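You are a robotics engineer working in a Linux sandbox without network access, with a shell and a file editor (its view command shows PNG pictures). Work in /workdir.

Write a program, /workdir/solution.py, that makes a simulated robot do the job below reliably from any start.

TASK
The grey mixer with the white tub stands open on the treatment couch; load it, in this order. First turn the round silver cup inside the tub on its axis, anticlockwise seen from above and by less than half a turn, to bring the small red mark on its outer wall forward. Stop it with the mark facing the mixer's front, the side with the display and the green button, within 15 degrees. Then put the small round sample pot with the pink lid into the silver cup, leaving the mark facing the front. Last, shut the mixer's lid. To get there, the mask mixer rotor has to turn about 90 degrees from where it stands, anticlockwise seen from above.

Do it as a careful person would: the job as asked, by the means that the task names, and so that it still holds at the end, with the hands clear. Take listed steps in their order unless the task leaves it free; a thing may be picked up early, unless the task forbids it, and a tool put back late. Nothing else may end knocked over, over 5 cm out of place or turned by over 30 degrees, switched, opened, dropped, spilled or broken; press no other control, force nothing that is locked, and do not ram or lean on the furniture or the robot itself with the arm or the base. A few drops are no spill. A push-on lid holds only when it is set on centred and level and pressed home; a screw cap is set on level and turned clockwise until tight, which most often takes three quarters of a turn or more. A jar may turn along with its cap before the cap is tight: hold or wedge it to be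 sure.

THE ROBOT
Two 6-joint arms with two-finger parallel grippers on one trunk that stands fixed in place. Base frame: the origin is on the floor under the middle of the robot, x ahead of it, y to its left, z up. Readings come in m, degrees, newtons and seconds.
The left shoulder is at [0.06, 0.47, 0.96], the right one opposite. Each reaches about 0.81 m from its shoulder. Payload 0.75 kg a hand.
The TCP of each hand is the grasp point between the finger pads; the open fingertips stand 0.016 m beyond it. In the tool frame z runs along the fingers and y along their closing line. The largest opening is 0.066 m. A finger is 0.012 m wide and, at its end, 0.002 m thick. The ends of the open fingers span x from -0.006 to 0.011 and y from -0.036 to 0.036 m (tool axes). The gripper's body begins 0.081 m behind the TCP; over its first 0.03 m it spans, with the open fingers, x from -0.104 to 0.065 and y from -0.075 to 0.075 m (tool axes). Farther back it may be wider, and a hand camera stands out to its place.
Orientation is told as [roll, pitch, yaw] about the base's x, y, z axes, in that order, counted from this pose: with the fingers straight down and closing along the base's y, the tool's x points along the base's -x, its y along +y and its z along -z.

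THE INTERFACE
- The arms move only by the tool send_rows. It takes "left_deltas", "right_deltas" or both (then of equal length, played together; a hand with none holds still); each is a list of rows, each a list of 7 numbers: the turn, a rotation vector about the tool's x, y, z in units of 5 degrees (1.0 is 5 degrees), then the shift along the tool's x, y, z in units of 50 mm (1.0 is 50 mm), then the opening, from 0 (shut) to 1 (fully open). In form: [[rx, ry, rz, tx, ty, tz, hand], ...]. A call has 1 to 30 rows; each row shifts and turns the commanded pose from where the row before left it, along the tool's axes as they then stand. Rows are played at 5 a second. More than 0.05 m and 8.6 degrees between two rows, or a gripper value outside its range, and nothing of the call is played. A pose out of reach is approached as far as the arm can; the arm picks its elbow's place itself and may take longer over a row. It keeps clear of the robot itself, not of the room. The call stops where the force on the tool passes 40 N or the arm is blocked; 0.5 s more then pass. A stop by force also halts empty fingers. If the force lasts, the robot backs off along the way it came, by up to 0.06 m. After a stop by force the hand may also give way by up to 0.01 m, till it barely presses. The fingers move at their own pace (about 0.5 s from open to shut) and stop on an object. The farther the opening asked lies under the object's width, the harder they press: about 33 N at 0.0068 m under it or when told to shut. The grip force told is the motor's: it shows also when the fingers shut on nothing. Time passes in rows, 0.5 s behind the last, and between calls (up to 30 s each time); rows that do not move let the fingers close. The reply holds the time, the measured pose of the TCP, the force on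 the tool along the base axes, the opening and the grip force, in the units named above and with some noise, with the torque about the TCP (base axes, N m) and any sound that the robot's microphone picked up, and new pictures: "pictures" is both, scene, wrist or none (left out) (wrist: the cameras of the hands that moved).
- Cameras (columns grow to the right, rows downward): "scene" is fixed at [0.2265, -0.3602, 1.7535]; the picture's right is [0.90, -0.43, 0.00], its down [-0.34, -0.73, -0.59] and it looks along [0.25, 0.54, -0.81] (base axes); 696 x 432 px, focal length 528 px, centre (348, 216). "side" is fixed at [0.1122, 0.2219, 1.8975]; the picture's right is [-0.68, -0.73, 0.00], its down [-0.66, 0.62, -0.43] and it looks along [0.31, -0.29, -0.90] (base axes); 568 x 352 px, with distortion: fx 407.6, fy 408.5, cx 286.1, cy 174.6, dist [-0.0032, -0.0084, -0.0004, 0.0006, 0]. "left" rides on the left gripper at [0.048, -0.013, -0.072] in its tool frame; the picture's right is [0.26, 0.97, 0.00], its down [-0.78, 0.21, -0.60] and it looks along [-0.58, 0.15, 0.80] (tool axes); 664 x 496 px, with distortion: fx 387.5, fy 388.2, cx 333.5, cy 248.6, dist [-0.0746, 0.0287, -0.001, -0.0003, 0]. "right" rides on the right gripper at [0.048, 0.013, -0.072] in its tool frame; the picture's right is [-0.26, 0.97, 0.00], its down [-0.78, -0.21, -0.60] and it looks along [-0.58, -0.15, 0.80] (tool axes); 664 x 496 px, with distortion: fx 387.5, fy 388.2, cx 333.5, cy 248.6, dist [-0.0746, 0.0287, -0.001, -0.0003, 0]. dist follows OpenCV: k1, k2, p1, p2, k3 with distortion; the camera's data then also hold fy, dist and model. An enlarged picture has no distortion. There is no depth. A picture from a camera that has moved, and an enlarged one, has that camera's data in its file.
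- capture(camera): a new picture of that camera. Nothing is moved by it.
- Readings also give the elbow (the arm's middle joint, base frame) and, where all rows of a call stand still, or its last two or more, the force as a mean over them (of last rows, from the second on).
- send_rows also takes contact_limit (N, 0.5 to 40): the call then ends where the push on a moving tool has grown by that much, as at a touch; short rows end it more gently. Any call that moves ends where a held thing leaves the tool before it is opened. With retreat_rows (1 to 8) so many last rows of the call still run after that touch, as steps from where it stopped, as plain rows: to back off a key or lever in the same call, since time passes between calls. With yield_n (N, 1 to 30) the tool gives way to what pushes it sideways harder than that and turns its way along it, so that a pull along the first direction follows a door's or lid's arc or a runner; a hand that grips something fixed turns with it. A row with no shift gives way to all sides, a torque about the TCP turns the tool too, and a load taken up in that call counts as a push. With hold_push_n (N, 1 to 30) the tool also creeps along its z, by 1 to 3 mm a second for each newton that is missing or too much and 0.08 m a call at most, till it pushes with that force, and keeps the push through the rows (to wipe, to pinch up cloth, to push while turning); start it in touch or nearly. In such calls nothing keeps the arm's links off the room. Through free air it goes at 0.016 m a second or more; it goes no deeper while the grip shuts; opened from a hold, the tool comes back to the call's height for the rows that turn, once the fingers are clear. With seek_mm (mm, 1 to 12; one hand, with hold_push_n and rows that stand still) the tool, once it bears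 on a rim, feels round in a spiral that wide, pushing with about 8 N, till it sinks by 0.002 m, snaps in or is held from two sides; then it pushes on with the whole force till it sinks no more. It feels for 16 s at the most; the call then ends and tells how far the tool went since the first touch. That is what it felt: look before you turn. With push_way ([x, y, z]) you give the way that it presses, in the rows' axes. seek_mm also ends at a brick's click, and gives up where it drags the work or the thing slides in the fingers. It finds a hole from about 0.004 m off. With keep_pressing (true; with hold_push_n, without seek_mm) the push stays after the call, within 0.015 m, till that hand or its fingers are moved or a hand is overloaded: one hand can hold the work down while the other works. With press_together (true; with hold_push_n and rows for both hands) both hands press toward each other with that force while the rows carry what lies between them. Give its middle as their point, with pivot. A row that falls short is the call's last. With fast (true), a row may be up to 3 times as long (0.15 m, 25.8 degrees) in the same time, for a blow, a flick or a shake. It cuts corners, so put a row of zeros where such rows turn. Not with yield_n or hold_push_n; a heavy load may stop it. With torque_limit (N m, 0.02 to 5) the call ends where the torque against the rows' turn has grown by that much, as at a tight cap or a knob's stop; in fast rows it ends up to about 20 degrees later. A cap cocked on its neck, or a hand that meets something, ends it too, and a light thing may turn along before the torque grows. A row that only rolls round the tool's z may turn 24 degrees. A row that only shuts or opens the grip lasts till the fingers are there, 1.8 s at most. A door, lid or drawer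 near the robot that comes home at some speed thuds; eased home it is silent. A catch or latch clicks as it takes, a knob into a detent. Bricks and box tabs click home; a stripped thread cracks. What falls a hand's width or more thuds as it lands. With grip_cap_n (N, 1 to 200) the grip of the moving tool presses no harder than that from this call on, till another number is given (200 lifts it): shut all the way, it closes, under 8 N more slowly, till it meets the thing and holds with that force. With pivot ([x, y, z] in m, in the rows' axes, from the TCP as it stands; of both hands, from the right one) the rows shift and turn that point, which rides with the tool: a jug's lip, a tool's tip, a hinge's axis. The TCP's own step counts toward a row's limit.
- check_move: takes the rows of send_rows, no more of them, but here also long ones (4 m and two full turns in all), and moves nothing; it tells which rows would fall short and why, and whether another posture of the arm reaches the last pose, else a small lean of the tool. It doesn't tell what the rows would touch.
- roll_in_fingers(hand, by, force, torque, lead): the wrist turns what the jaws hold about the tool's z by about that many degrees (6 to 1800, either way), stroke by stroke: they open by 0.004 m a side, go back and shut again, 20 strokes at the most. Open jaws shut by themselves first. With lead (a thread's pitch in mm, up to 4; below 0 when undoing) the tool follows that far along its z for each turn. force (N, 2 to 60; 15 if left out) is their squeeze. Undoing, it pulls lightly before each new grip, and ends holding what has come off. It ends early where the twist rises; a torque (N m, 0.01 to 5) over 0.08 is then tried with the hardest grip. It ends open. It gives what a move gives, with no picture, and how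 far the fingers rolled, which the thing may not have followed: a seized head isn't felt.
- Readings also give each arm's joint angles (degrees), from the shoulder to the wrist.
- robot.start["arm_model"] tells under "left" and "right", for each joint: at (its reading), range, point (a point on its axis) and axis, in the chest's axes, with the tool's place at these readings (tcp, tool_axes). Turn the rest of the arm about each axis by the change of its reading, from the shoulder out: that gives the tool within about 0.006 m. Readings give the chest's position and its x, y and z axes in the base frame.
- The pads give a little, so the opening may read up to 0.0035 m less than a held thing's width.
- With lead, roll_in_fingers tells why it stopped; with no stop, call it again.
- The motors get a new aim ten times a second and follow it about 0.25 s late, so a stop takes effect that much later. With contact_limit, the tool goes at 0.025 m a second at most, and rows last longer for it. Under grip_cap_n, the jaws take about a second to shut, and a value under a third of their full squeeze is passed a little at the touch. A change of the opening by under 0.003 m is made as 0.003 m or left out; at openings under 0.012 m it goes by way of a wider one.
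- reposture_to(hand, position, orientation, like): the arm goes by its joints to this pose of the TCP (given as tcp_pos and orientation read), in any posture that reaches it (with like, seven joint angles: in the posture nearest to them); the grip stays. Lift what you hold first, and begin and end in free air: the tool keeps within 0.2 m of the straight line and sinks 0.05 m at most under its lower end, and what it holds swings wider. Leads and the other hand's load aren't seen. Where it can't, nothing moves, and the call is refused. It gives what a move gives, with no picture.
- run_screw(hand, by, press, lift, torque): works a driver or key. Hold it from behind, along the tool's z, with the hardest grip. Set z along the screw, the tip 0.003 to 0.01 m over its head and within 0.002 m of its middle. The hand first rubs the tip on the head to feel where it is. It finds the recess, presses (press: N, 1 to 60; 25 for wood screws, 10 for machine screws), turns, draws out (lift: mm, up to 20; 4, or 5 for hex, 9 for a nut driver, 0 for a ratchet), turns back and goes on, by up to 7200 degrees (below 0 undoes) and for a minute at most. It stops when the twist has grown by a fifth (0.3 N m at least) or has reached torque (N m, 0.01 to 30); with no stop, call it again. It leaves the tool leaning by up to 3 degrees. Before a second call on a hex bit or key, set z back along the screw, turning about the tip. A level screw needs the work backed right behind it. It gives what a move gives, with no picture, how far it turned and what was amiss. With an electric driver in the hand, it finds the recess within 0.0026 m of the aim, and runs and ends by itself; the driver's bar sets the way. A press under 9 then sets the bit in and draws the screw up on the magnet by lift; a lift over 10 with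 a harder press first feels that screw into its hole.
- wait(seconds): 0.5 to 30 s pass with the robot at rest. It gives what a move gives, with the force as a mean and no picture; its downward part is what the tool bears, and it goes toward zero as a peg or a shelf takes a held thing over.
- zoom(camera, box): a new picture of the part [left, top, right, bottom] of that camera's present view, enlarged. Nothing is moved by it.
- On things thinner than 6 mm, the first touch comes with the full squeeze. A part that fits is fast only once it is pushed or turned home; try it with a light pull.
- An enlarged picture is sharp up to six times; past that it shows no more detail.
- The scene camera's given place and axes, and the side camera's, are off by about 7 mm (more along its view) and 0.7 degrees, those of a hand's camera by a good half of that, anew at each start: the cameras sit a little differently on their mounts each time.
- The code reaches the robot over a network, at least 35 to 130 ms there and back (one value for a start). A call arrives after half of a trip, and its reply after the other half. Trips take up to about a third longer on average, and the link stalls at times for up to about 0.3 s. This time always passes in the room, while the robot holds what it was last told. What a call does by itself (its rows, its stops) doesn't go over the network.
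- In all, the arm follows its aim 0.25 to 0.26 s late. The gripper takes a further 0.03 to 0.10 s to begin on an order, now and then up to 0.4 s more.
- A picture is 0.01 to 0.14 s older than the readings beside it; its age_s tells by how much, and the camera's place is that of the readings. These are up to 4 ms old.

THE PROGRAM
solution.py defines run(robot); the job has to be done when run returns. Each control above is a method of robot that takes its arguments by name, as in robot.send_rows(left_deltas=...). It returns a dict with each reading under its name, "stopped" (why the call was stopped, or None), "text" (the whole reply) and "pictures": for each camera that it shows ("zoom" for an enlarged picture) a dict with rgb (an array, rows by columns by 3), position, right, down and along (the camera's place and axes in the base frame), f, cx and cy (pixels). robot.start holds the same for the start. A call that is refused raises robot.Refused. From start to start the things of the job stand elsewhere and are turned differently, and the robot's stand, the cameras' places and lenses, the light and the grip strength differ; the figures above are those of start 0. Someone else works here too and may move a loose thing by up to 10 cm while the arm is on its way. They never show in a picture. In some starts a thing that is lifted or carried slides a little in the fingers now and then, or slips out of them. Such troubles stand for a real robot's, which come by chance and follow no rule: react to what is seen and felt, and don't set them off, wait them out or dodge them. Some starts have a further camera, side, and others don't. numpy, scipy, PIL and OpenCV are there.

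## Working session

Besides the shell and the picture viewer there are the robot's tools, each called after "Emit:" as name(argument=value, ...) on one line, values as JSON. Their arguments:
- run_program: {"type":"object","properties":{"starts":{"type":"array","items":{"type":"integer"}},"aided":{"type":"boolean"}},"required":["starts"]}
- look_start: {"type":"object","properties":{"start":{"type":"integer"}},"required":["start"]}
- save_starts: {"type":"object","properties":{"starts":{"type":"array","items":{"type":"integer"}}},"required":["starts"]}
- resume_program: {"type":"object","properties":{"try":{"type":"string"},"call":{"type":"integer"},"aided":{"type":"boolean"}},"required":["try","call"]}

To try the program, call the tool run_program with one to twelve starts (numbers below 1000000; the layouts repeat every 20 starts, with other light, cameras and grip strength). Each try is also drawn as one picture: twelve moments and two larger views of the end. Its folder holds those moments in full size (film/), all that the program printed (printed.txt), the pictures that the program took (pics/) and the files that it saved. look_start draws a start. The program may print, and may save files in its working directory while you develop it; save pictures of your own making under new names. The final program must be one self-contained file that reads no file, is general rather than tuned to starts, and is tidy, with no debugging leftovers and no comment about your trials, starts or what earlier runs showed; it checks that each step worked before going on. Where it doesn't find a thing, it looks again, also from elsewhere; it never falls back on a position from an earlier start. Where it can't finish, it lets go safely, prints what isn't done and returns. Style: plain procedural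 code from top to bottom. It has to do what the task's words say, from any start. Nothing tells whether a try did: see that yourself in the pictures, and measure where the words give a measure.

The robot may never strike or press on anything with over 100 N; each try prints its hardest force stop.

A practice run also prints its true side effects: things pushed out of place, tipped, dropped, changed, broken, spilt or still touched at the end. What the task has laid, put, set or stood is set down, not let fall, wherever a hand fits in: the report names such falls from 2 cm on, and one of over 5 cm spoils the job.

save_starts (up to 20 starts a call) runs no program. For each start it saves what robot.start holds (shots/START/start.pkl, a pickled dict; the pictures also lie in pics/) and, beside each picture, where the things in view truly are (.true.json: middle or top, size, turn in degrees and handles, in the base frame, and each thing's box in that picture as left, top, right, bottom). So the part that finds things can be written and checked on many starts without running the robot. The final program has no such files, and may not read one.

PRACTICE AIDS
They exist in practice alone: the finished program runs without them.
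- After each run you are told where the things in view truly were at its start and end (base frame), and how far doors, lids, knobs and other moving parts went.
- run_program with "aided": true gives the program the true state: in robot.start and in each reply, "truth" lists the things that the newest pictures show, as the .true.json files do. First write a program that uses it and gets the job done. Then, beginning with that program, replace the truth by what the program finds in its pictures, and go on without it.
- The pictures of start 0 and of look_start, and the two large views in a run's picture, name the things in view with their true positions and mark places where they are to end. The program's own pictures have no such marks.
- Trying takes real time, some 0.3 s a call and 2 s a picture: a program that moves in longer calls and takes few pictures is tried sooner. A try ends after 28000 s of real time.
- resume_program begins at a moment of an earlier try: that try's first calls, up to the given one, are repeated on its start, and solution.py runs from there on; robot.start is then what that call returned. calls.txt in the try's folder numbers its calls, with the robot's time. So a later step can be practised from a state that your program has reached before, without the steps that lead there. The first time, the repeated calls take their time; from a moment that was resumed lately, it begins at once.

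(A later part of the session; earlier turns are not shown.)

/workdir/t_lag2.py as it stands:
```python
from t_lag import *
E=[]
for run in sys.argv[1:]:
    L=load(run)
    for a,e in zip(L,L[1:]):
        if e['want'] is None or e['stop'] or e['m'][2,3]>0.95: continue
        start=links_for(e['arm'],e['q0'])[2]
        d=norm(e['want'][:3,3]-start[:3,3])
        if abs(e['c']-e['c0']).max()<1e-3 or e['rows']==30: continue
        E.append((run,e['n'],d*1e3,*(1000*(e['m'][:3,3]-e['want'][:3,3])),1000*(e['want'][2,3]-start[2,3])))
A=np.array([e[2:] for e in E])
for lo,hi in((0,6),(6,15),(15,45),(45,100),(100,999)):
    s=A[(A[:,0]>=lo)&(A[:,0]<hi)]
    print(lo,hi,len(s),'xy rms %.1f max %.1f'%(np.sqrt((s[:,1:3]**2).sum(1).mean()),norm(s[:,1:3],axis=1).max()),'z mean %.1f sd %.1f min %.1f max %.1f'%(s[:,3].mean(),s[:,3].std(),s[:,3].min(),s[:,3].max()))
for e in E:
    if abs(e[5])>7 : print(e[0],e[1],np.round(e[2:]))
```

```bash
cd /workdir && cat src/d_act.py
```

```text
# ---------------------------------------------------------------- moving

def note(job, reply):
    """Keep what a reply tells about the arms."""
    for hand, arm in job.arms.items():
        if hand + "_tcp_pos" in reply:
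            rotation = Rotation.from_euler("xyz", reply[hand + "_orientation"], degrees=True)
            arm.read = pose(rotation.as_matrix() @ FINGERS_DOWN, reply[hand + "_tcp_pos"])
            arm.gap, arm.upthrust = reply[hand + "_finger_gap"], reply[hand + "_force"][2]


def slack(arm, poses):
    """The middle and the half width of the joint commands that leave the soft arm at some poses."""
    out = norm(poses[..., :2, 3] - arm.shoulder[:2], axis=-1, keepdims=True)
    return joints_for(arm, poses) - out * SAG_PER_REACH, FRICTION_LAG + out * LAG_PER_REACH


def send(job, hand, poses, **limits):
    """Move through some poses. Returns why the arm stopped early, or None.

    Friction makes each joint trail its command, so each is led by that much the way it goes.
    """
    arm = job.arms[hand]
    joints, lags = slack(arm, np.array([where(arm), *poses]))
    lead = np.clip(arm.aim - joints[0], -lags[0], lags[0])
    aims = [joints[0] + lead]
    for lag, before, after in zip(lags[1:], joints, joints[1:]):
        lead = np.clip(lead + 30 * (after - before), -lag, lag)
        if abs(before + lead - aims[-1]).max() > 0.5:
            aims.append(before + lead)
        aims.append(after + lead)
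    arm.aim, aims = aims[-1], links_for(arm, np.array(aims))[2]
    steps = [inv(before) @ after for first, last in zip(aims, aims[1:])
             for before, after in pairwise([first, *line(first, last, 0.049, 8.5)])]
    rows = [np.r_[turn_vector(step[:3, :3]) / 5, step[:3, 3] / 0.05, arm.asked / FULL_GAP].tolist()
            for step in steps]
    for first in range(0, len(rows), 30):
        reply = job.robot.send_rows(**{hand + "_deltas": rows[first:first + 30]}, **limits)
        note(job, reply)
        if reply["stopped"]:
            arm.aim = slack(arm, where(arm))[0]
            return reply["stopped"]
    return None


def follow(job, hand, poses, **limits):
    stopped = send(job, hand, poses, **limits)
    if stopped:
        raise Setback(f"the {hand} hand was stopped: {stopped}")


def miss(arm, goal):
    """How far the tool is from a goal, a degree counting as a millimetre."""
    error = inv(where(arm)) @ goal
    return max(norm(error[:3, 3]), norm(turn_vector(error[:3, :3])) / 1000)


def reach(job, hand, goal, step=0.02, within=0.002):
    """Go straight to a goal, then make up for what the soft joints leave of the way.

    A tool that has come down on something is not pushed any further.
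    """
    arm = job.arms[hand]
    for _ in range(4):
        follow(job, hand, line(where(arm), goal, step))
        bears = arm.upthrust > BEARING_FORCE and goal[2, 3] < where(arm)[2, 3] < TUB_Z
        if bears or miss(arm, goal) < within:
            break
    if miss(arm, goal) > within + 0.008:
        raise Setback(f"the {hand} hand does not get to its goal")


def travel(job, hand, goal, step=0.035, within=0.004):
    arm = job.arms[hand]
    for _ in range(3):
        if miss(arm, goal) < 0.025:
            break
        route = plan_route(job, hand, goal)
        moves = inv(route[:-1]) @ route[1:]
        rows = np.r_[0, np.cumsum(np.maximum(norm(moves[:, :3, 3], axis=1) / step,
                                             norm(turn_vector(moves[:, :3, :3]), axis=1) / 7))]
        stops = np.linspace(0, rows[-1], int(rows[-1]) + 2)[1:] - 1e-9
        follow(job, hand, route[np.searchsorted(rows, stops)])
    if miss(arm, goal) > within:
        reach(job, hand, goal, within=within)


def set_gap(job, hand, gap, force=200):
    arm = job.arms[hand]
    arm.asked = gap
    follow(job, hand, [where(arm)] * 4, grip_cap_n=force)


def holds_pot(arm):
    return arm.asked == 0 and 0.016 < arm.gap < 0.04


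def rest_pose(arm):
    return links_for(arm, JOINTS_AT_REST)[2]


def park(job, hand):
    travel(job, hand, rest_pose(job.arms[hand]), within=0.03)


# ---------------------------------------------------------------- looking

def calibrate(job, hand, picture):
    """Find where a hand's camera truly sits by how it sees the fingertips."""
    arm = job.arms[hand]
    told = inv(arm.read) @ camera_pose(picture)
    fit = locate(view_of(picture, told), lambda eye: finger_outline(arm.gap), np.eye(4),
                 grid([0], *[around(0.011, 0.001)] * 3), (0.3, 0.3, 0.004, 0.004))
    if fit.share > arm.mount_share:
        arm.mount, arm.mount_share = inv(fit.pose) @ told, fit.share


def hand_view(job, hand, closer=None, hues=False):
    """What a hand's camera sees past the fingers; enlarged round a point if one is given."""
    arm = job.arms[hand]
    camera = where(arm) @ arm.mount
    if closer is None:
        picture = job.robot.capture(camera=hand)["pictures"][hand]
        if arm.mount_share < 0.8 and arm.asked == FULL_GAP:
            calibrate(job, hand, picture)
            camera = where(arm) @ arm.mount
    else:
        whole, (x, y, depth) = job.robot.start["pictures"][hand], apply(inv(camera), closer)
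        size = np.array(whole["rgb"].shape[1::-1])
        middle = np.array([whole["cx"], whole["cy"]]) + whole["f"] * np.array([x, y]) / depth
        corner = np.clip(middle - size / 6, 0, size * 2 / 3)
        box = np.r_[corner, corner + size / 3].astype(int).tolist()
        picture = job.robot.zoom(camera=hand, box=box)["pictures"]["zoom"]
    view = view_of(picture, camera, hues)
    for finger in finger_points(arm.gap):
        cover(view, apply(where(arm), finger))
    if holds_pot(arm):
        cover(view, apply(where(arm) @ shift(x=FINGERTIP[0]),
                          ring(0.008, POT_RADIUS + 0.003, POT_RADIUS + 0.003, 12)[:, 0]))
    return view


def find_mixer(job):
    """Search the whole reach for the mixer, with the hands at three places in turn."""
    guesses = [pose(turn("z", yaw), [x, y, 0])
               for x, y, yaw in grid([0.32, 0.56], [-0.39, -0.13, 0.13, 0.39], around(90, 15))]
    trials = grid([-4, 4], around(0.15, 0.01), around(0.15, 0.01), [0])
    for inward in (None, 0, 0.28):
        if inward is None:
            pictures = [job.robot.capture(camera=name)["pictures"][name]
                        for name in job.robot.start["pictures"] if name not in HANDS]
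            views = [view_of(picture, camera_pose(picture)) for picture in pictures]
        else:
            for hand, arm in job.arms.items():
                goal = shift(-0.1 * inward, -inward * np.sign(arm.shoulder[1])) @ rest_pose(arm)
                reach(job, hand, goal, within=0.02)
            views = [hand_view(job, name) for name in HANDS]
        fits = []
        for view in views:
            rough = [locate(view, lambda eye: mixer_outline(eye, job.lid), guess, trials,
                            (0.7, 20, 0.3, 0.007)) for guess in guesses]
            fits += [locate(view, lambda eye: mixer_outline(eye, job.lid), fit.pose, np.zeros((1, 4)),
                            (0.7, 20, 0.3, 0.007)) for fit in sorted(rough, key=merit)[-6:]]
        best = max(fits, key=merit)
        if best.share > 0.62 and best.count > 70:
            yaw = np.degrees(np.arctan2(best.pose[1, 0], best.pose[0, 0]))
            job.mixer = pose(turn("z", yaw), apply(best.pose, [0, 0, CUP_Z]) * [1, 1, 0])
            job.mixer_found = True
            return
    raise Setback("the mixer is not to be seen")


def align(job, hand, near=False, lids=()):
    """Correct a hand's reading by where its camera sees the mixer.

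    The lid is also tried at the given angles.
    """
    arm, view = job.arms[hand], hand_view(job, hand)
    camera = inv(job.mixer) @ view.camera
    step = 0.009 * norm(camera[:3, 3] - [0, 0, CUP_Z])
    if near:
        trials = grid([0], around(0.02, step), around(0.02, step), around(0.008, 0.002))
    else:
        trials = grid(around(6, 3), around(0.06, step), around(0.06, step), around(0.016, 0.008))
    trials[:, 1:] = trials[:, 1:] @ camera[:3, :3].T
    sway = (1, 1, 0.005, 0.005) if near else (3, 3, 0.02, 0.015)
    fits = {lid: locate(view, lambda eye: mixer_outline(eye, lid), job.mixer, trials, sway, 30)
            for lid in (job.lid, *lids)}
    lid = max(fits, key=lambda angle: fits[angle].share)
    fit = locate(view, lambda eye: mixer_outline(eye, lid), fits[lid].pose, np.zeros((1, 4)), sway)
    tool = job.mixer @ inv(fit.pose) @ where(arm)
    twist = tool[:3, :3] @ arm.read[:3, :3].T
    if fit.share < 0.5 or fit.count < 25 or norm(turn_vector(twist)) > 12:
        job.mixer_found = False
        raise Setback("the mixer is not where it was")
    job.lid, arm.twist, arm.offset = lid, twist, tool[:3, 3] - arm.read[:3, 3]
    if not near and (norm(arm.offset[:2]) > 0.015 or not any(a.aligned for a in job.arms.values())):
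        job.mixer[:2, 3] -= arm.offset[:2]
        arm.offset[:2] = 0
        for other in job.arms.values():
            other.aligned = False
    arm.aligned = True


def look_from(job, hand, eye, target):
    """Clear the other hand away and aim this one's camera; both points are in the mixer's frame."""
    park(job, HANDS[hand == "left"])
    job.arms[hand].asked = FULL_GAP
    travel(job, hand, plan_view(job, hand, eye, target), within=0.015)


def look_into_tub(job, hand, azimuth):
    look_from(job, hand, turn("z", azimuth) @ [0.12, 0, 1.12], [0, 0, CUP_Z])
    align(job, hand)


def take_over(job, hand):
    """Make a hand ready to work at the mixer."""
    park(job, HANDS[hand == "left"])
    if not job.arms[hand].aligned:
        look_into_tub(job, hand, 135 if hand == "left" else 200)


def nearer_first(job, point):
    return sorted(HANDS, key=lambda hand: norm(apply(job.mixer, point) - job.arms[hand].shoulder))


def find_mark(job):
    """The mark's azimuth, looked for from several sides."""
    hand = nearer_first(job, [0, 0, CUP_Z])[0]
    for azimuth in (job.mark + 20 * np.sign(135 - job.mark), 135, 180, 90, 225, 45, 280):
        look_into_tub(job, hand, azimuth)
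        mark = mark_in(hand_view(job, hand, apply(job.mixer, [0, 0, CUP_Z])), job.mixer)
        if mark is not None:
            job.mark = mark
            return mark
    raise Setback("the red mark is not to be seen")


def find_pot(job):
    """Where the pot stands on the couch, looked for all round the mixer, nearest its last place first."""
    places = [(0, 0.2), (-0.03, 0.13), (0.03, 0.3), (0, -0.2), (0.14, 0.16), (0, 0.42), (-0.03, -0.13),
              (0, -0.36), (0.14, -0.16), (0.2, 0), (-0.2, 0)]
    targets = [np.array([x, y, COUCH_Z]) for x, y in places]
    if job.pot is not None:
        last = apply(inv(job.mixer), job.pot)
        targets = [last, *sorted(targets, key=lambda target: norm(target - last))]
    for target in targets:
        hand = nearer_first(job, target)[0]
        take_over(job, hand)
        look_from(job, hand, target + [-0.06, 0.2 * target[1], 0.32], target)
        foot = pot_in(hand_view(job, hand, hues=True), apply(job.mixer, target), 0.2)
        if foot is not None and mixer_distance(apply(inv(job.mixer), foot), job.lid) > 0:
            job.pot = foot
            return foot
    raise Setback("the pot is not to be seen")


def pot_is_in_cup(job):
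    hand = nearer_first(job, [0, 0, CUP_Z])[0]
    floor = apply(job.mixer, [0, 0, CUP_FLOOR_Z])
    for azimuth in (160, 220):
        look_into_tub(job, hand, azimuth)
        foot = pot_in(hand_view(job, hand, hues=True), floor, 0.04)
        if foot is not None and norm(foot - floor) < CUP_INNER - POT_RADIUS + 0.004:
            return True
    return False


# ---------------------------------------------------------------- the three steps

def swing_cup(job, plan):
    """Spread the fingertips against the cup's inner wall and swing it round, stroke by stroke."""
    hand, arm = plan.hand, job.arms[plan.hand]
    take_over(job, hand)
    arm.asked = SLIM_GAP
    travel(job, hand, backed_off(plan.first, 0.09))
    align(job, hand, near=True)
    for _ in range(plan.count):
        reach(job, hand, backed_off(plan.first, 0.03), within=0.003)
        align(job, hand, near=True)
        reach(job, hand, plan.first, 0.01, 0.002)
        set_gap(job, hand, FULL_GAP)
        angles = np.linspace(0, plan.stroke, int(abs(plan.stroke) / 4) + 2)
        follow(job, hand, swung(job, where(arm), angles[1:]))
        set_gap(job, hand, 0.03)
        job.mark += plan.stroke
        reach(job, hand, backed_off(swung(job, plan.first, plan.stroke), 0.03), 0.01, 0.01)
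        arm.asked = SLIM_GAP
    reach(job, hand, where(arm) @ shift(z=-0.06), within=0.01)


def turn_cup(job, tolerance=MARK_TOLERANCE):
    for _ in range(5):
        rest = wrap(MARK_FRONT - ASKED_TURN - find_mark(job)) + ASKED_TURN
        if abs(rest) <= tolerance:
            return
        plan = min((plan_stroke(job, hand, rest) for hand in HANDS), key=lambda each: each.cost)
        if not np.isfinite(plan.cost):
            raise Setback("no hand reaches into the cup")
        swing_cup(job, plan)
    raise Setback("the mark does not come to the front")


def take_pot(job, plan):
    """Pick the pot up, looking at it twice on the way. Returns whether it is in the fingers."""
    hand, arm = plan.hand, job.arms[plan.hand]
    take_over(job, hand)
    arm.asked = PICK_GAP
    travel(job, hand, backed_off(plan.take, 0.09))
    grasp, planned = plan.take, job.pot
    for height in (0.03, 0):
        seen = pot_in(hand_view(job, hand, hues=True), job.pot, 0.04)
        if seen is None:
            return False
        job.pot, grasp = seen, shift(*(seen - planned)) @ plan.take
        if norm(seen - planned) > 0.02 and clearance(job, hand, grasp[None], PICK_GAP)[0] < 0.01:
            return False
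        reach(job, hand, backed_off(grasp, height), 0.012, 0.002)
    set_gap(job, hand, 0, GRIP_FORCE)
    arm.taken_at = grasp
    job.pot_carried = holds_pot(arm)
    follow(job, hand, line(where(arm), backed_off(grasp, 0.03), 0.012))
    reach(job, hand, backed_off(grasp, 0.09), 0.012, 0.01)
    return holds_pot(arm)


def set_down(job, hand, put):
    """Lower the pot onto the couch or into the cup, and let go of it."""
    arm, into_cup = job.arms[hand], norm(put[:2, 3] - job.mixer[:2, 3]) < CUP_INNER
    travel(job, hand, backed_off(put, 0.11), 0.025)
    for height in (0.06, 0.03):
        if not holds_pot(arm):
            raise Setback("the pot has slipped out of the fingers")
        if into_cup:
            align(job, hand, near=True)
        reach(job, hand, backed_off(put, height), 0.012, 0.004)
    reach(job, hand, put, 0.005, 0.0025)
    set_gap(job, hand, arm.gap + (0.008 if into_cup else 0.02))
    arm.taken_at = None
    if not into_cup:
        job.pot, job.pot_carried = np.r_[put[:2, 3], COUCH_Z], False
    reach(job, hand, backed_off(put, 0.03), 0.006, 0.01)
    reach(job, hand, backed_off(put, 0.11), 0.015, 0.01)


def load_pot(job):
    for _ in range(8):
        if job.pot_carried and pot_is_in_cup(job):
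            turn_cup(job, 2 * MARK_TOLERANCE)
            return
        plan = plan_carry(job, find_pot(job))
        job.pot_carried = False
        if take_pot(job, plan):
            set_down(job, plan.hand, plan.put)
    raise Setback("the pot does not get into the cup")


def shut_lid(job):
    for _ in range(3):
        costs = {hand: plan_push(job, hand)[0] for hand in HANDS}
        hand = min(costs, key=costs.get)
        if not np.isfinite(costs[hand]):
            raise Setback("no hand reaches behind the lid")
        take_over(job, hand)
        arm, path = job.arms[hand], plan_push(job, hand)[1]
        arm.asked = 0
        travel(job, hand, path[0])
        reach(job, hand, path[1], within=0.004)
        steps = np.interp(np.arange(len(path)), [len(path) - 4, len(path) - 2], [0.006, 0.0013])
        if not send(job, hand, [each for k in range(1, len(path) - 1)
                                for each in line(path[k], path[k + 1], steps[k], 3)]):
            send(job, hand, line(where(arm), shift(z=-0.012) @ path[-1], 0.003), contact_limit=LID_PRESS)
        job.lid = 0
        reach(job, hand, backed_off(where(arm), 0.07), within=0.015)
        look_from(job, hand, [-0.15, 0.2 if hand == "left" else -0.2, 1.08], [-0.02, 0, CUP_Z])
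        align(job, hand, lids=(2, 4, 7, 10, 15, 20, 30, 40, 50, 60, 70, 80, 85, 90))
        if job.lid <= 2:
            return
    raise Setback("the lid does not stay shut")


# ---------------------------------------------------------------- the job

def clear_hands(job):
    """Put back what is held, back out of the mixer and take both hands to their rest."""
    for hand, arm in job.arms.items():
        try:
            if arm.taken_at is not None and holds_pot(arm):
                reach(job, hand, where(arm) @ shift(z=-max(0, 0.93 - arm.read[2, 3])), within=0.02)
                set_down(job, hand, arm.taken_at)
            arm.taken_at, arm.aligned = None, False
            if arm.read[2, 3] < 0.91:
                set_gap(job, hand, min(arm.asked, SLIM_GAP) or SLIM_GAP)
                send(job, hand, line(where(arm), backed_off(where(arm), 0.08), 0.015))
            park(job, hand)
        except (Setback, job.robot.Refused) as trouble:
            print(f"The {hand} hand could not be cleared: {trouble}")


def run(robot):
    job = SimpleNamespace(robot=robot, arms={}, mixer=None, mixer_found=False, lid=85,
                          mark=MARK_FRONT - ASKED_TURN, pot=None, pot_carried=False)
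    for hand in HANDS:
        shoulder = np.add(robot.start["chest position"], robot.start["arm_model"][hand]["point"][1])
        job.arms[hand] = SimpleNamespace(shoulder=shoulder, twist=np.eye(3), offset=np.zeros(3),
                                         aligned=False, mount_share=-1, asked=FULL_GAP, taken_at=None)
    note(job, robot.start)
    for hand, arm in job.arms.items():
        arm.aim = slack(arm, where(arm))[0]
        calibrate(job, hand, robot.start["pictures"][hand])

    steps = [("turn the cup's mark to the front", turn_cup),
             ("put the sample pot into the cup", load_pot),
             ("shut the lid", shut_lid)]
    setbacks = 0
    while steps and setbacks < 12:
        try:
            if not job.mixer_found:
                find_mixer(job)
            steps[0][1](job)
            steps = steps[1:]
        except (Setback, robot.Refused) as trouble:
            print(f"Setback ({steps[0][0]}): {trouble}")
            setbacks += 1
            if job.mixer is not None:
                clear_hands(job)
    if job.mixer is not None:
        clear_hands(job)
    print("Not done: " + "; ".join(name for name, _ in steps) if steps else "Done.")
```

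```bash
cd /workdir && cat show.sh; grep -E '^      #(7[7-9]|8[0-9]|9[0-9]|10[0-5]) ' runs/014_start1001/full.txt | cut -c1-220; echo; grep -E '^      #(7[3-9]|8[0-9]|9[0-9]) ' runs/014_start1005/full.txt | cut -c1-220; python t_lag2.py 014_start8 014_start15 014_start16 014_start17 014_start18 014_start1005 014_start1001 014_start1019
```

```text
#!/bin/bash
# usage: show.sh run  -> digest
for d in "$@"; do echo "== $d"; grep -v '^      #' runs/$d/full.txt | awk '/^   align/{split($0,a," s0\\."); if (substr(a[2],1,2)+0<56 && a[2]!="") print; next} /^(Traceback|  File|    [a-z~^]|     *[~^]|<run_path>)/{next} {print}' | cut -c1-170; grep -h 'stopped in\|heard' runs/$d/full.txt | grep '^      #' | cut -c7-260; done
      #78 t131.8 l n3 [0.3684, 0.1843, 0.7596] F [2.5, -1.2, 4.9] g 0.0558 0.0 q [38, 32, 0, 107, 15, 38, 90] R 265.2 L 84.9 P [0.366, 0.18, 0.749]  
      #79 t132.8 l n2 [0.3656, 0.1849, 0.7574] F [11.2, -7.6, -7.3] g 0.0558 0.1 q [38, 32, 0, 107, 15, 37, 90] R 265.2 L 84.9 P [0.366, 0.18, 0.749]  
      #80 t133.8 l n2 [0.3661, 0.184, 0.7593] F [-1.7, -0.2, -10.2] g 0.0558 0.1 q [38, 31, 0, 107, 15, 38, 89] R 265.2 L 84.9 P [0.366, 0.18, 0.749]  
      #81 t134.7 l n2 [0.3674, 0.1835, 0.7626] F [12.4, -8.1, -8.3] g 0.0558 0.0 q [38, 31, 0, 107, 15, 38, 89] R 265.2 L 84.9 P [0.366, 0.18, 0.749]  
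      #82 t137.5 l n4 [0.3676, 0.1836, 0.7633] F [7.4, -6.6, -2.9] g 0.0296 12.8 q [38, 31, 0, 107, 15, 37, 89] R 265.2 L 84.9 P [0.366, 0.18, 0.75]  
      #83 t138.6 l n3 [0.3671, 0.184, 0.7931] F [1.8, -0.8, -8.9] g 0.0296 12.9 q [38, 27, 0, 107, 14, 41, 91] R 265.2 L 84.9 P [0.365, 0.181, 0.78]  
      #84 t140.2 l n5 [0.3698, 0.194, 0.8539] F [-0.1, -1.1, -9.5] g 0.0296 12.9 q [37, 19, 0, 106, 12, 51, 93] R 265.2 L 84.9 P [0.368, 0.192, 0.841]  
      #85 t147.5 l n30 [0.3777, 0.149, 1.0448] F [-11.6, 12.2, -6.9] g 0.0296 13.0 q [44, 14, 0, 74, 1, 85, -22] R 265.2 L 84.9 P [0.378, 0.155, 1.031]  
      #86 t153.8 l n29 [0.4306, 0.0236, 0.9503] F [17.6, -24.6, 2.0] g 0.0296 13.0 q [52, 41, 0, 49, -7, 78, -142] R 265.2 L 84.9 P [0.437, 0.028, 0.936]  
      #87 t154.6 l n1 [0.4359, 0.0251, 0.9525] F [-15.9, 18.6, -4.1] g 0.0296 13.5 q [52, 41, 0, 48, -7, 78, -143] R 265.2 L 84.9 P [0.442, 0.029, 0.939]  
      #88 t155.3 l n1 [0.4381, 0.0227, 0.9352] F [-14.1, 18.3, -3.3] g 0.0296 13.6 q [52, 43, 0, 47, -6, 78, -143] R 265.2 L 84.9 P [0.444, 0.027, 0.921]  
      #90 t157.3 l n5 [0.4518, 0.0216, 0.8843] F [1.6, -2.3, 5.8] g 0.0296 12.7 q [51, 46, 0, 51, -6, 70, -143] R 265.2 L 84.9 P [0.458, 0.026, 0.87]  
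      #91 t158.3 l n2 [0.4487, 0.0258, 0.8753] F [16.1, -20.0, -0.7] g 0.0296 12.4 q [51, 46, 0, 53, -7, 70, -143] R 265.2 L 84.9 P [0.454, 0.03, 0.861]  
      #92 t159.2 l n1 [0.4469, 0.0238, 0.8803] F [17.8, -20.2, -3.3] g 0.0296 13.0 q [51, 46, 0, 53, -7, 70, -143] R 265.2 L 84.9 P [0.453, 0.028, 0.866]  
      #94 t161.0 l n4 [0.4536, 0.0205, 0.8578] F [-15.8, 17.6, 0.6] g 0.0296 12.7 q [51, 49, 0, 52, -7, 68, -143] R 265.2 L 84.9 P [0.459, 0.025, 0.844]  
      #95 t162.9 l n7 [0.4568, 0.0195, 0.8262] F [3.5, -5.5, 7.2] g 0.0296 12.7 q [50, 51, 0, 53, -7, 63, -142] R 265.2 L 84.9 P [0.463, 0.024, 0.812]  
      #96 t163.9 l n2 [0.4547, 0.0227, 0.8259] F [17.2, -18.3, 0.7] g 0.0296 12.9 q [50, 50, 0, 55, -7, 63, -142] R 273.6 L 84.9 P [0.461, 0.026, 0.812]  
      #97 t165.5 l n4 [0.4532, 0.0221, 0.8259] F [13.1, -15.0, -1.0] g 0.0373 0.0 q [51, 50, 0, 55, -7, 62, -143] R 274.7 L 84.9 P [0.46, 0.027, 0.812]  
      #98 t167.0 l n5 [0.4483, 0.0255, 0.845] F [0.9, -1.3, -9.8] g 0.0376 0.1 q [51, 49, 0, 54, -7, 67, -143] R 278.8 L 84.9 P [0.46, 0.027, 0.812]  
      #99 t168.0 l n2 [0.4518, 0.0215, 0.8565] F [0.9, -1.6, -8.1] g 0.0376 0.0 q [51, 48, 0, 52, -7, 68, -143] R 278.8 L 84.9 P [0.46, 0.027, 0.812]  
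      #100 t169.7 l n6 [0.4368, 0.0277, 0.9343] F [2.8, -1.3, -8.0] g 0.0376 0.1 q [51, 41, 0, 51, -7, 76, -143] R 278.8 L 84.9 P [0.46, 0.027, 0.812]  
      #101 t171.9 l n8 [0.3602, -0.0058, 1.0336] F [7.6, -23.6, 2.3] g 0.0657 0.0 q [73, 32, 0, 62, -52, 78, -117] R 278.8 L 84.9 P [0.46, 0.027, 0.812]  

      #74 t146.3 l n4 [0.523, 0.0816, 0.7631] F [-16.6, 10.6, 5.8] g 0.0559 0.1 q [33, 53, 0, 66, 30, 44, 112] R 272.6 L 85.0 P [0.526, 0.073, 0.749]  
      #75 t147.1 l n1 [0.5239, 0.081, 0.7604] F [-17.2, 11.8, 6.9] g 0.0559 0.1 q [33, 54, 0, 66, 30, 43, 112] R 272.6 L 85.0 P [0.526, 0.073, 0.749]  
      #76 t149.9 l n4 [0.5256, 0.0803, 0.76] F [-13.5, 8.6, 4.4] g 0.0297 12.8 q [33, 54, 0, 65, 30, 43, 113] R 272.6 L 85.0 P [0.529, 0.073, 0.75]  
      #77 t151.4 l n4 [0.5239, 0.0784, 0.7899] F [19.4, -12.2, -8.6] g 0.0297 13.2 q [33, 51, 0, 65, 28, 46, 116] R 272.6 L 85.0 P [0.527, 0.071, 0.78]  
      #78 t153.2 l n6 [0.5179, 0.1077, 0.8427] F [18.9, -12.4, -7.1] g 0.0297 12.6 q [31, 41, 0, 72, 28, 49, 114] R 272.6 L 85.0 P [0.521, 0.101, 0.833]  
      #79 t156.8 l n13 [0.4743, -0.0117, 0.9289] F [-19.0, 19.5, -3.4] g 0.0297 12.5 q [45, 43, 0, 51, 13, 59, 150] R 272.6 L 85.0 P [0.476, -0.019, 0.919]  
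      #80 t157.6 l n1 [0.4794, -0.0149, 0.9308] F [-20.4, 20.2, -3.9] g 0.0297 13.3 q [45, 45, 0, 49, 12, 60, 150] R 272.6 L 85.0 P [0.481, -0.023, 0.921]  
      #82 t159.9 l n6 [0.4875, -0.0389, 0.8867] F [-19.3, 21.9, 0.2] g 0.0297 13.0 q [47, 53, 0, 42, 11, 57, 152] R 272.6 L 85.0 P [0.49, -0.046, 0.877]  
      #84 t161.9 l n4 [0.4942, -0.053, 0.8577] F [-24.0, 25.8, -0.7] g 0.0297 13.0 q [47, 60, 0, 34, 11, 58, 153] R 272.6 L 85.0 P [0.496, -0.06, 0.848]  
      #85 t163.3 l n2 [0.49, -0.0528, 0.8541] F [-16.9, 19.5, -2.9] g 0.0297 13.0 q [47, 60, 0, 34, 11, 59, 153] R 272.6 L 85.0 P [0.492, -0.06, 0.844] stopped in row 2 (left hand): the force on the tool passed its limit
      #86 t165.0 l n5 [0.4753, -0.0206, 0.9154] F [20.6, -22.5, -1.9] g 0.0297 13.3 q [46, 46, 0, 50, 12, 58, 151] R 272.6 L 85.0 P [0.477, -0.028, 0.906]  stops so far: 1, the hardest at 40 N
      #87 t168.3 l n12 [0.5139, 0.124, 0.8639] F [3.4, -2.0, 5.7] g 0.0297 13.5 q [30, 37, 0, 75, 27, 50, 115] R 272.6 L 85.0 P [0.517, 0.117, 0.853]  stops so far: 1, the hardest at 40 N
      #88 t169.1 l n1 [0.5146, 0.1222, 0.8549] F [-16.7, 9.9, 3.5] g 0.0297 13.0 q [30, 38, 0, 75, 28, 49, 114] R 272.6 L 85.0 P [0.517, 0.114, 0.844]  stops so far: 1, the hardest at 40 N
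      #89 t170.2 l n2 [0.5159, 0.1176, 0.858] F [-1.4, 1.1, -7.8] g 0.0297 13.1 q [30, 38, 0, 75, 28, 49, 114] R 272.6 L 85.0 P [0.519, 0.11, 0.848]  stops so far: 1, the hardest at 40 N
      #90 t171.8 l n5 [0.5224, 0.0949, 0.8179] F [-15.7, 11.8, 3.9] g 0.0297 12.9 q [32, 45, 0, 70, 28, 46, 115] R 272.6 L 85.0 P [0.526, 0.088, 0.807]  stops so far: 1, the hardest at 40 N
      #91 t173.0 l n3 [0.5249, 0.0802, 0.793] F [-15.4, 11.3, 5.8] g 0.0297 13.2 q [33, 50, 0, 67, 28, 45, 115] R 272.6 L 85.0 P [0.528, 0.073, 0.782]  stops so far: 1, the hardest at 40 N
      #92 t175.5 l n9 [0.524, 0.0779, 0.7631] F [-16.5, 12.4, 7.1] g 0.0297 12.8 q [33, 53, 0, 66, 30, 42, 113] R 272.6 L 85.0 P [0.527, 0.071, 0.752]  stops so far: 1, the hardest at 40 N
      #93 t178.4 l n4 [0.5239, 0.0775, 0.7633] F [-0.6, -1.2, -0.6] g 0.0497 0.1 q [33, 53, 0, 66, 30, 42, 113] R 272.6 L 85.0 P [0.527, 0.07, 0.749]  stops so far: 1, the hardest at 40 N
      #94 t180.2 l n6 [0.5247, 0.0772, 0.7919] F [15.5, -11.1, -8.5] g 0.0497 0.1 q [33, 50, 0, 66, 29, 44, 115] R 272.6 L 85.0 P [0.527, 0.07, 0.749]  stops so far: 1, the hardest at 40 N
      #95 t182.2 l n6 [0.5155, 0.1174, 0.8633] F [17.8, -11.5, -5.5] g 0.0497 0.0 q [30, 38, 0, 75, 27, 50, 115] R 272.6 L 85.0 P [0.527, 0.07, 0.749]  stops so far: 1, the hardest at 40 N
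      #96 t183.8 l n4 [0.5148, 0.1182, 0.8628] F [13.0, -8.0, -5.9] g 0.0396 0.1 q [30, 38, 0, 75, 27, 50, 115] R 272.6 L 85.0 P [0.527, 0.07, 0.749]  stops so far: 1, the hardest at 40 N
      #97 t185.8 l n7 [0.5097, 0.1381, 0.9349] F [-1.2, -1.1, -9.3] g 0.0396 0.1 q [29, 30, 0, 73, 24, 59, 118] R 272.6 L 85.0 P [0.527, 0.07, 0.749]  stops so far: 1, the hardest at 40 N
      #98 t189.7 l n16 [0.3015, 0.4627, 1.2006] F [10.8, -1.3, 11.0] g 0.0396 0.1 q [1, -16, 0, 79, 0, 116, 2] R 272.6 L 85.0 P [0.527, 0.07, 0.749]  stops so far: 1, the hardest at 40 N
      #99 t193.6 l n16 [0.4253, 0.026, 1.0291] F [-14.9, 14.2, -4.2] g 0.0655 0.0 q [40, 26, 0, 66, 32, 63, 69] R 272.6 L 85.0 P [0.527, 0.07, 0.749]  stops so far: 1, the hardest at 40 N
0 6 162 xy rms 1.8 max 4.8 z mean -0.7 sd 2.5 min -8.5 max 7.0
6 15 49 xy rms 2.6 max 6.4 z mean -1.2 sd 4.0 min -15.4 max 5.5
15 45 110 xy rms 2.6 max 6.7 z mean -1.1 sd 3.3 min -17.6 max 4.2
45 100 70 xy rms 3.6 max 8.5 z mean 0.3 sd 4.1 min -26.9 max 7.1
100 999 23 xy rms 8.6 max 20.9 z mean 3.5 sd 9.2 min -5.3 max 42.3
014_start8 8 [ 7.00  1.00 -0.00 -9.00  7.00]
014_start8 22 [ 5.00 -0.00 -2.00 -7.00 -3.00]
014_start8 47 [ 32.00  -3.00   1.00 -18.00 -28.00]
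014_start8 51 [ 5.00 -0.00 -1.00 -7.00 -3.00]
014_start8 58 [56.00 -0.00 -3.00  7.00 54.00]
014_start8 68 [32.00 -2.00 -3.00 -8.00 32.00]
014_start15 68 [27.00 -1.00  2.00 -8.00 27.00]
014_start15 73 [ 628.00    4.00   21.00   42.00 -351.00]
014_start15 74 [ 47.00  -8.00   4.00 -27.00 -42.00]
014_start16 91 [ 7.00 -1.00 -2.00 -8.00  6.00]
014_start17 69 [ 8.00  2.00 -3.00 -8.00 -2.00]
014_start18 24 [ 3.00  1.00  2.00  7.00 -0.00]
014_start1001 72 [ 141.00    5.00   -5.00   10.00 -116.00]
014_start1001 91 [ 5.00  1.00  2.00 -8.00 -1.00]
014_start1001 98 [ 29.00  -5.00   3.00 -10.00  29.00]
014_start1019 41 [ 593.00  -14.00    7.00   13.00 -328.00]
014_start1019 45 [  7.00  -1.00  -6.00 -15.00   6.00]
```

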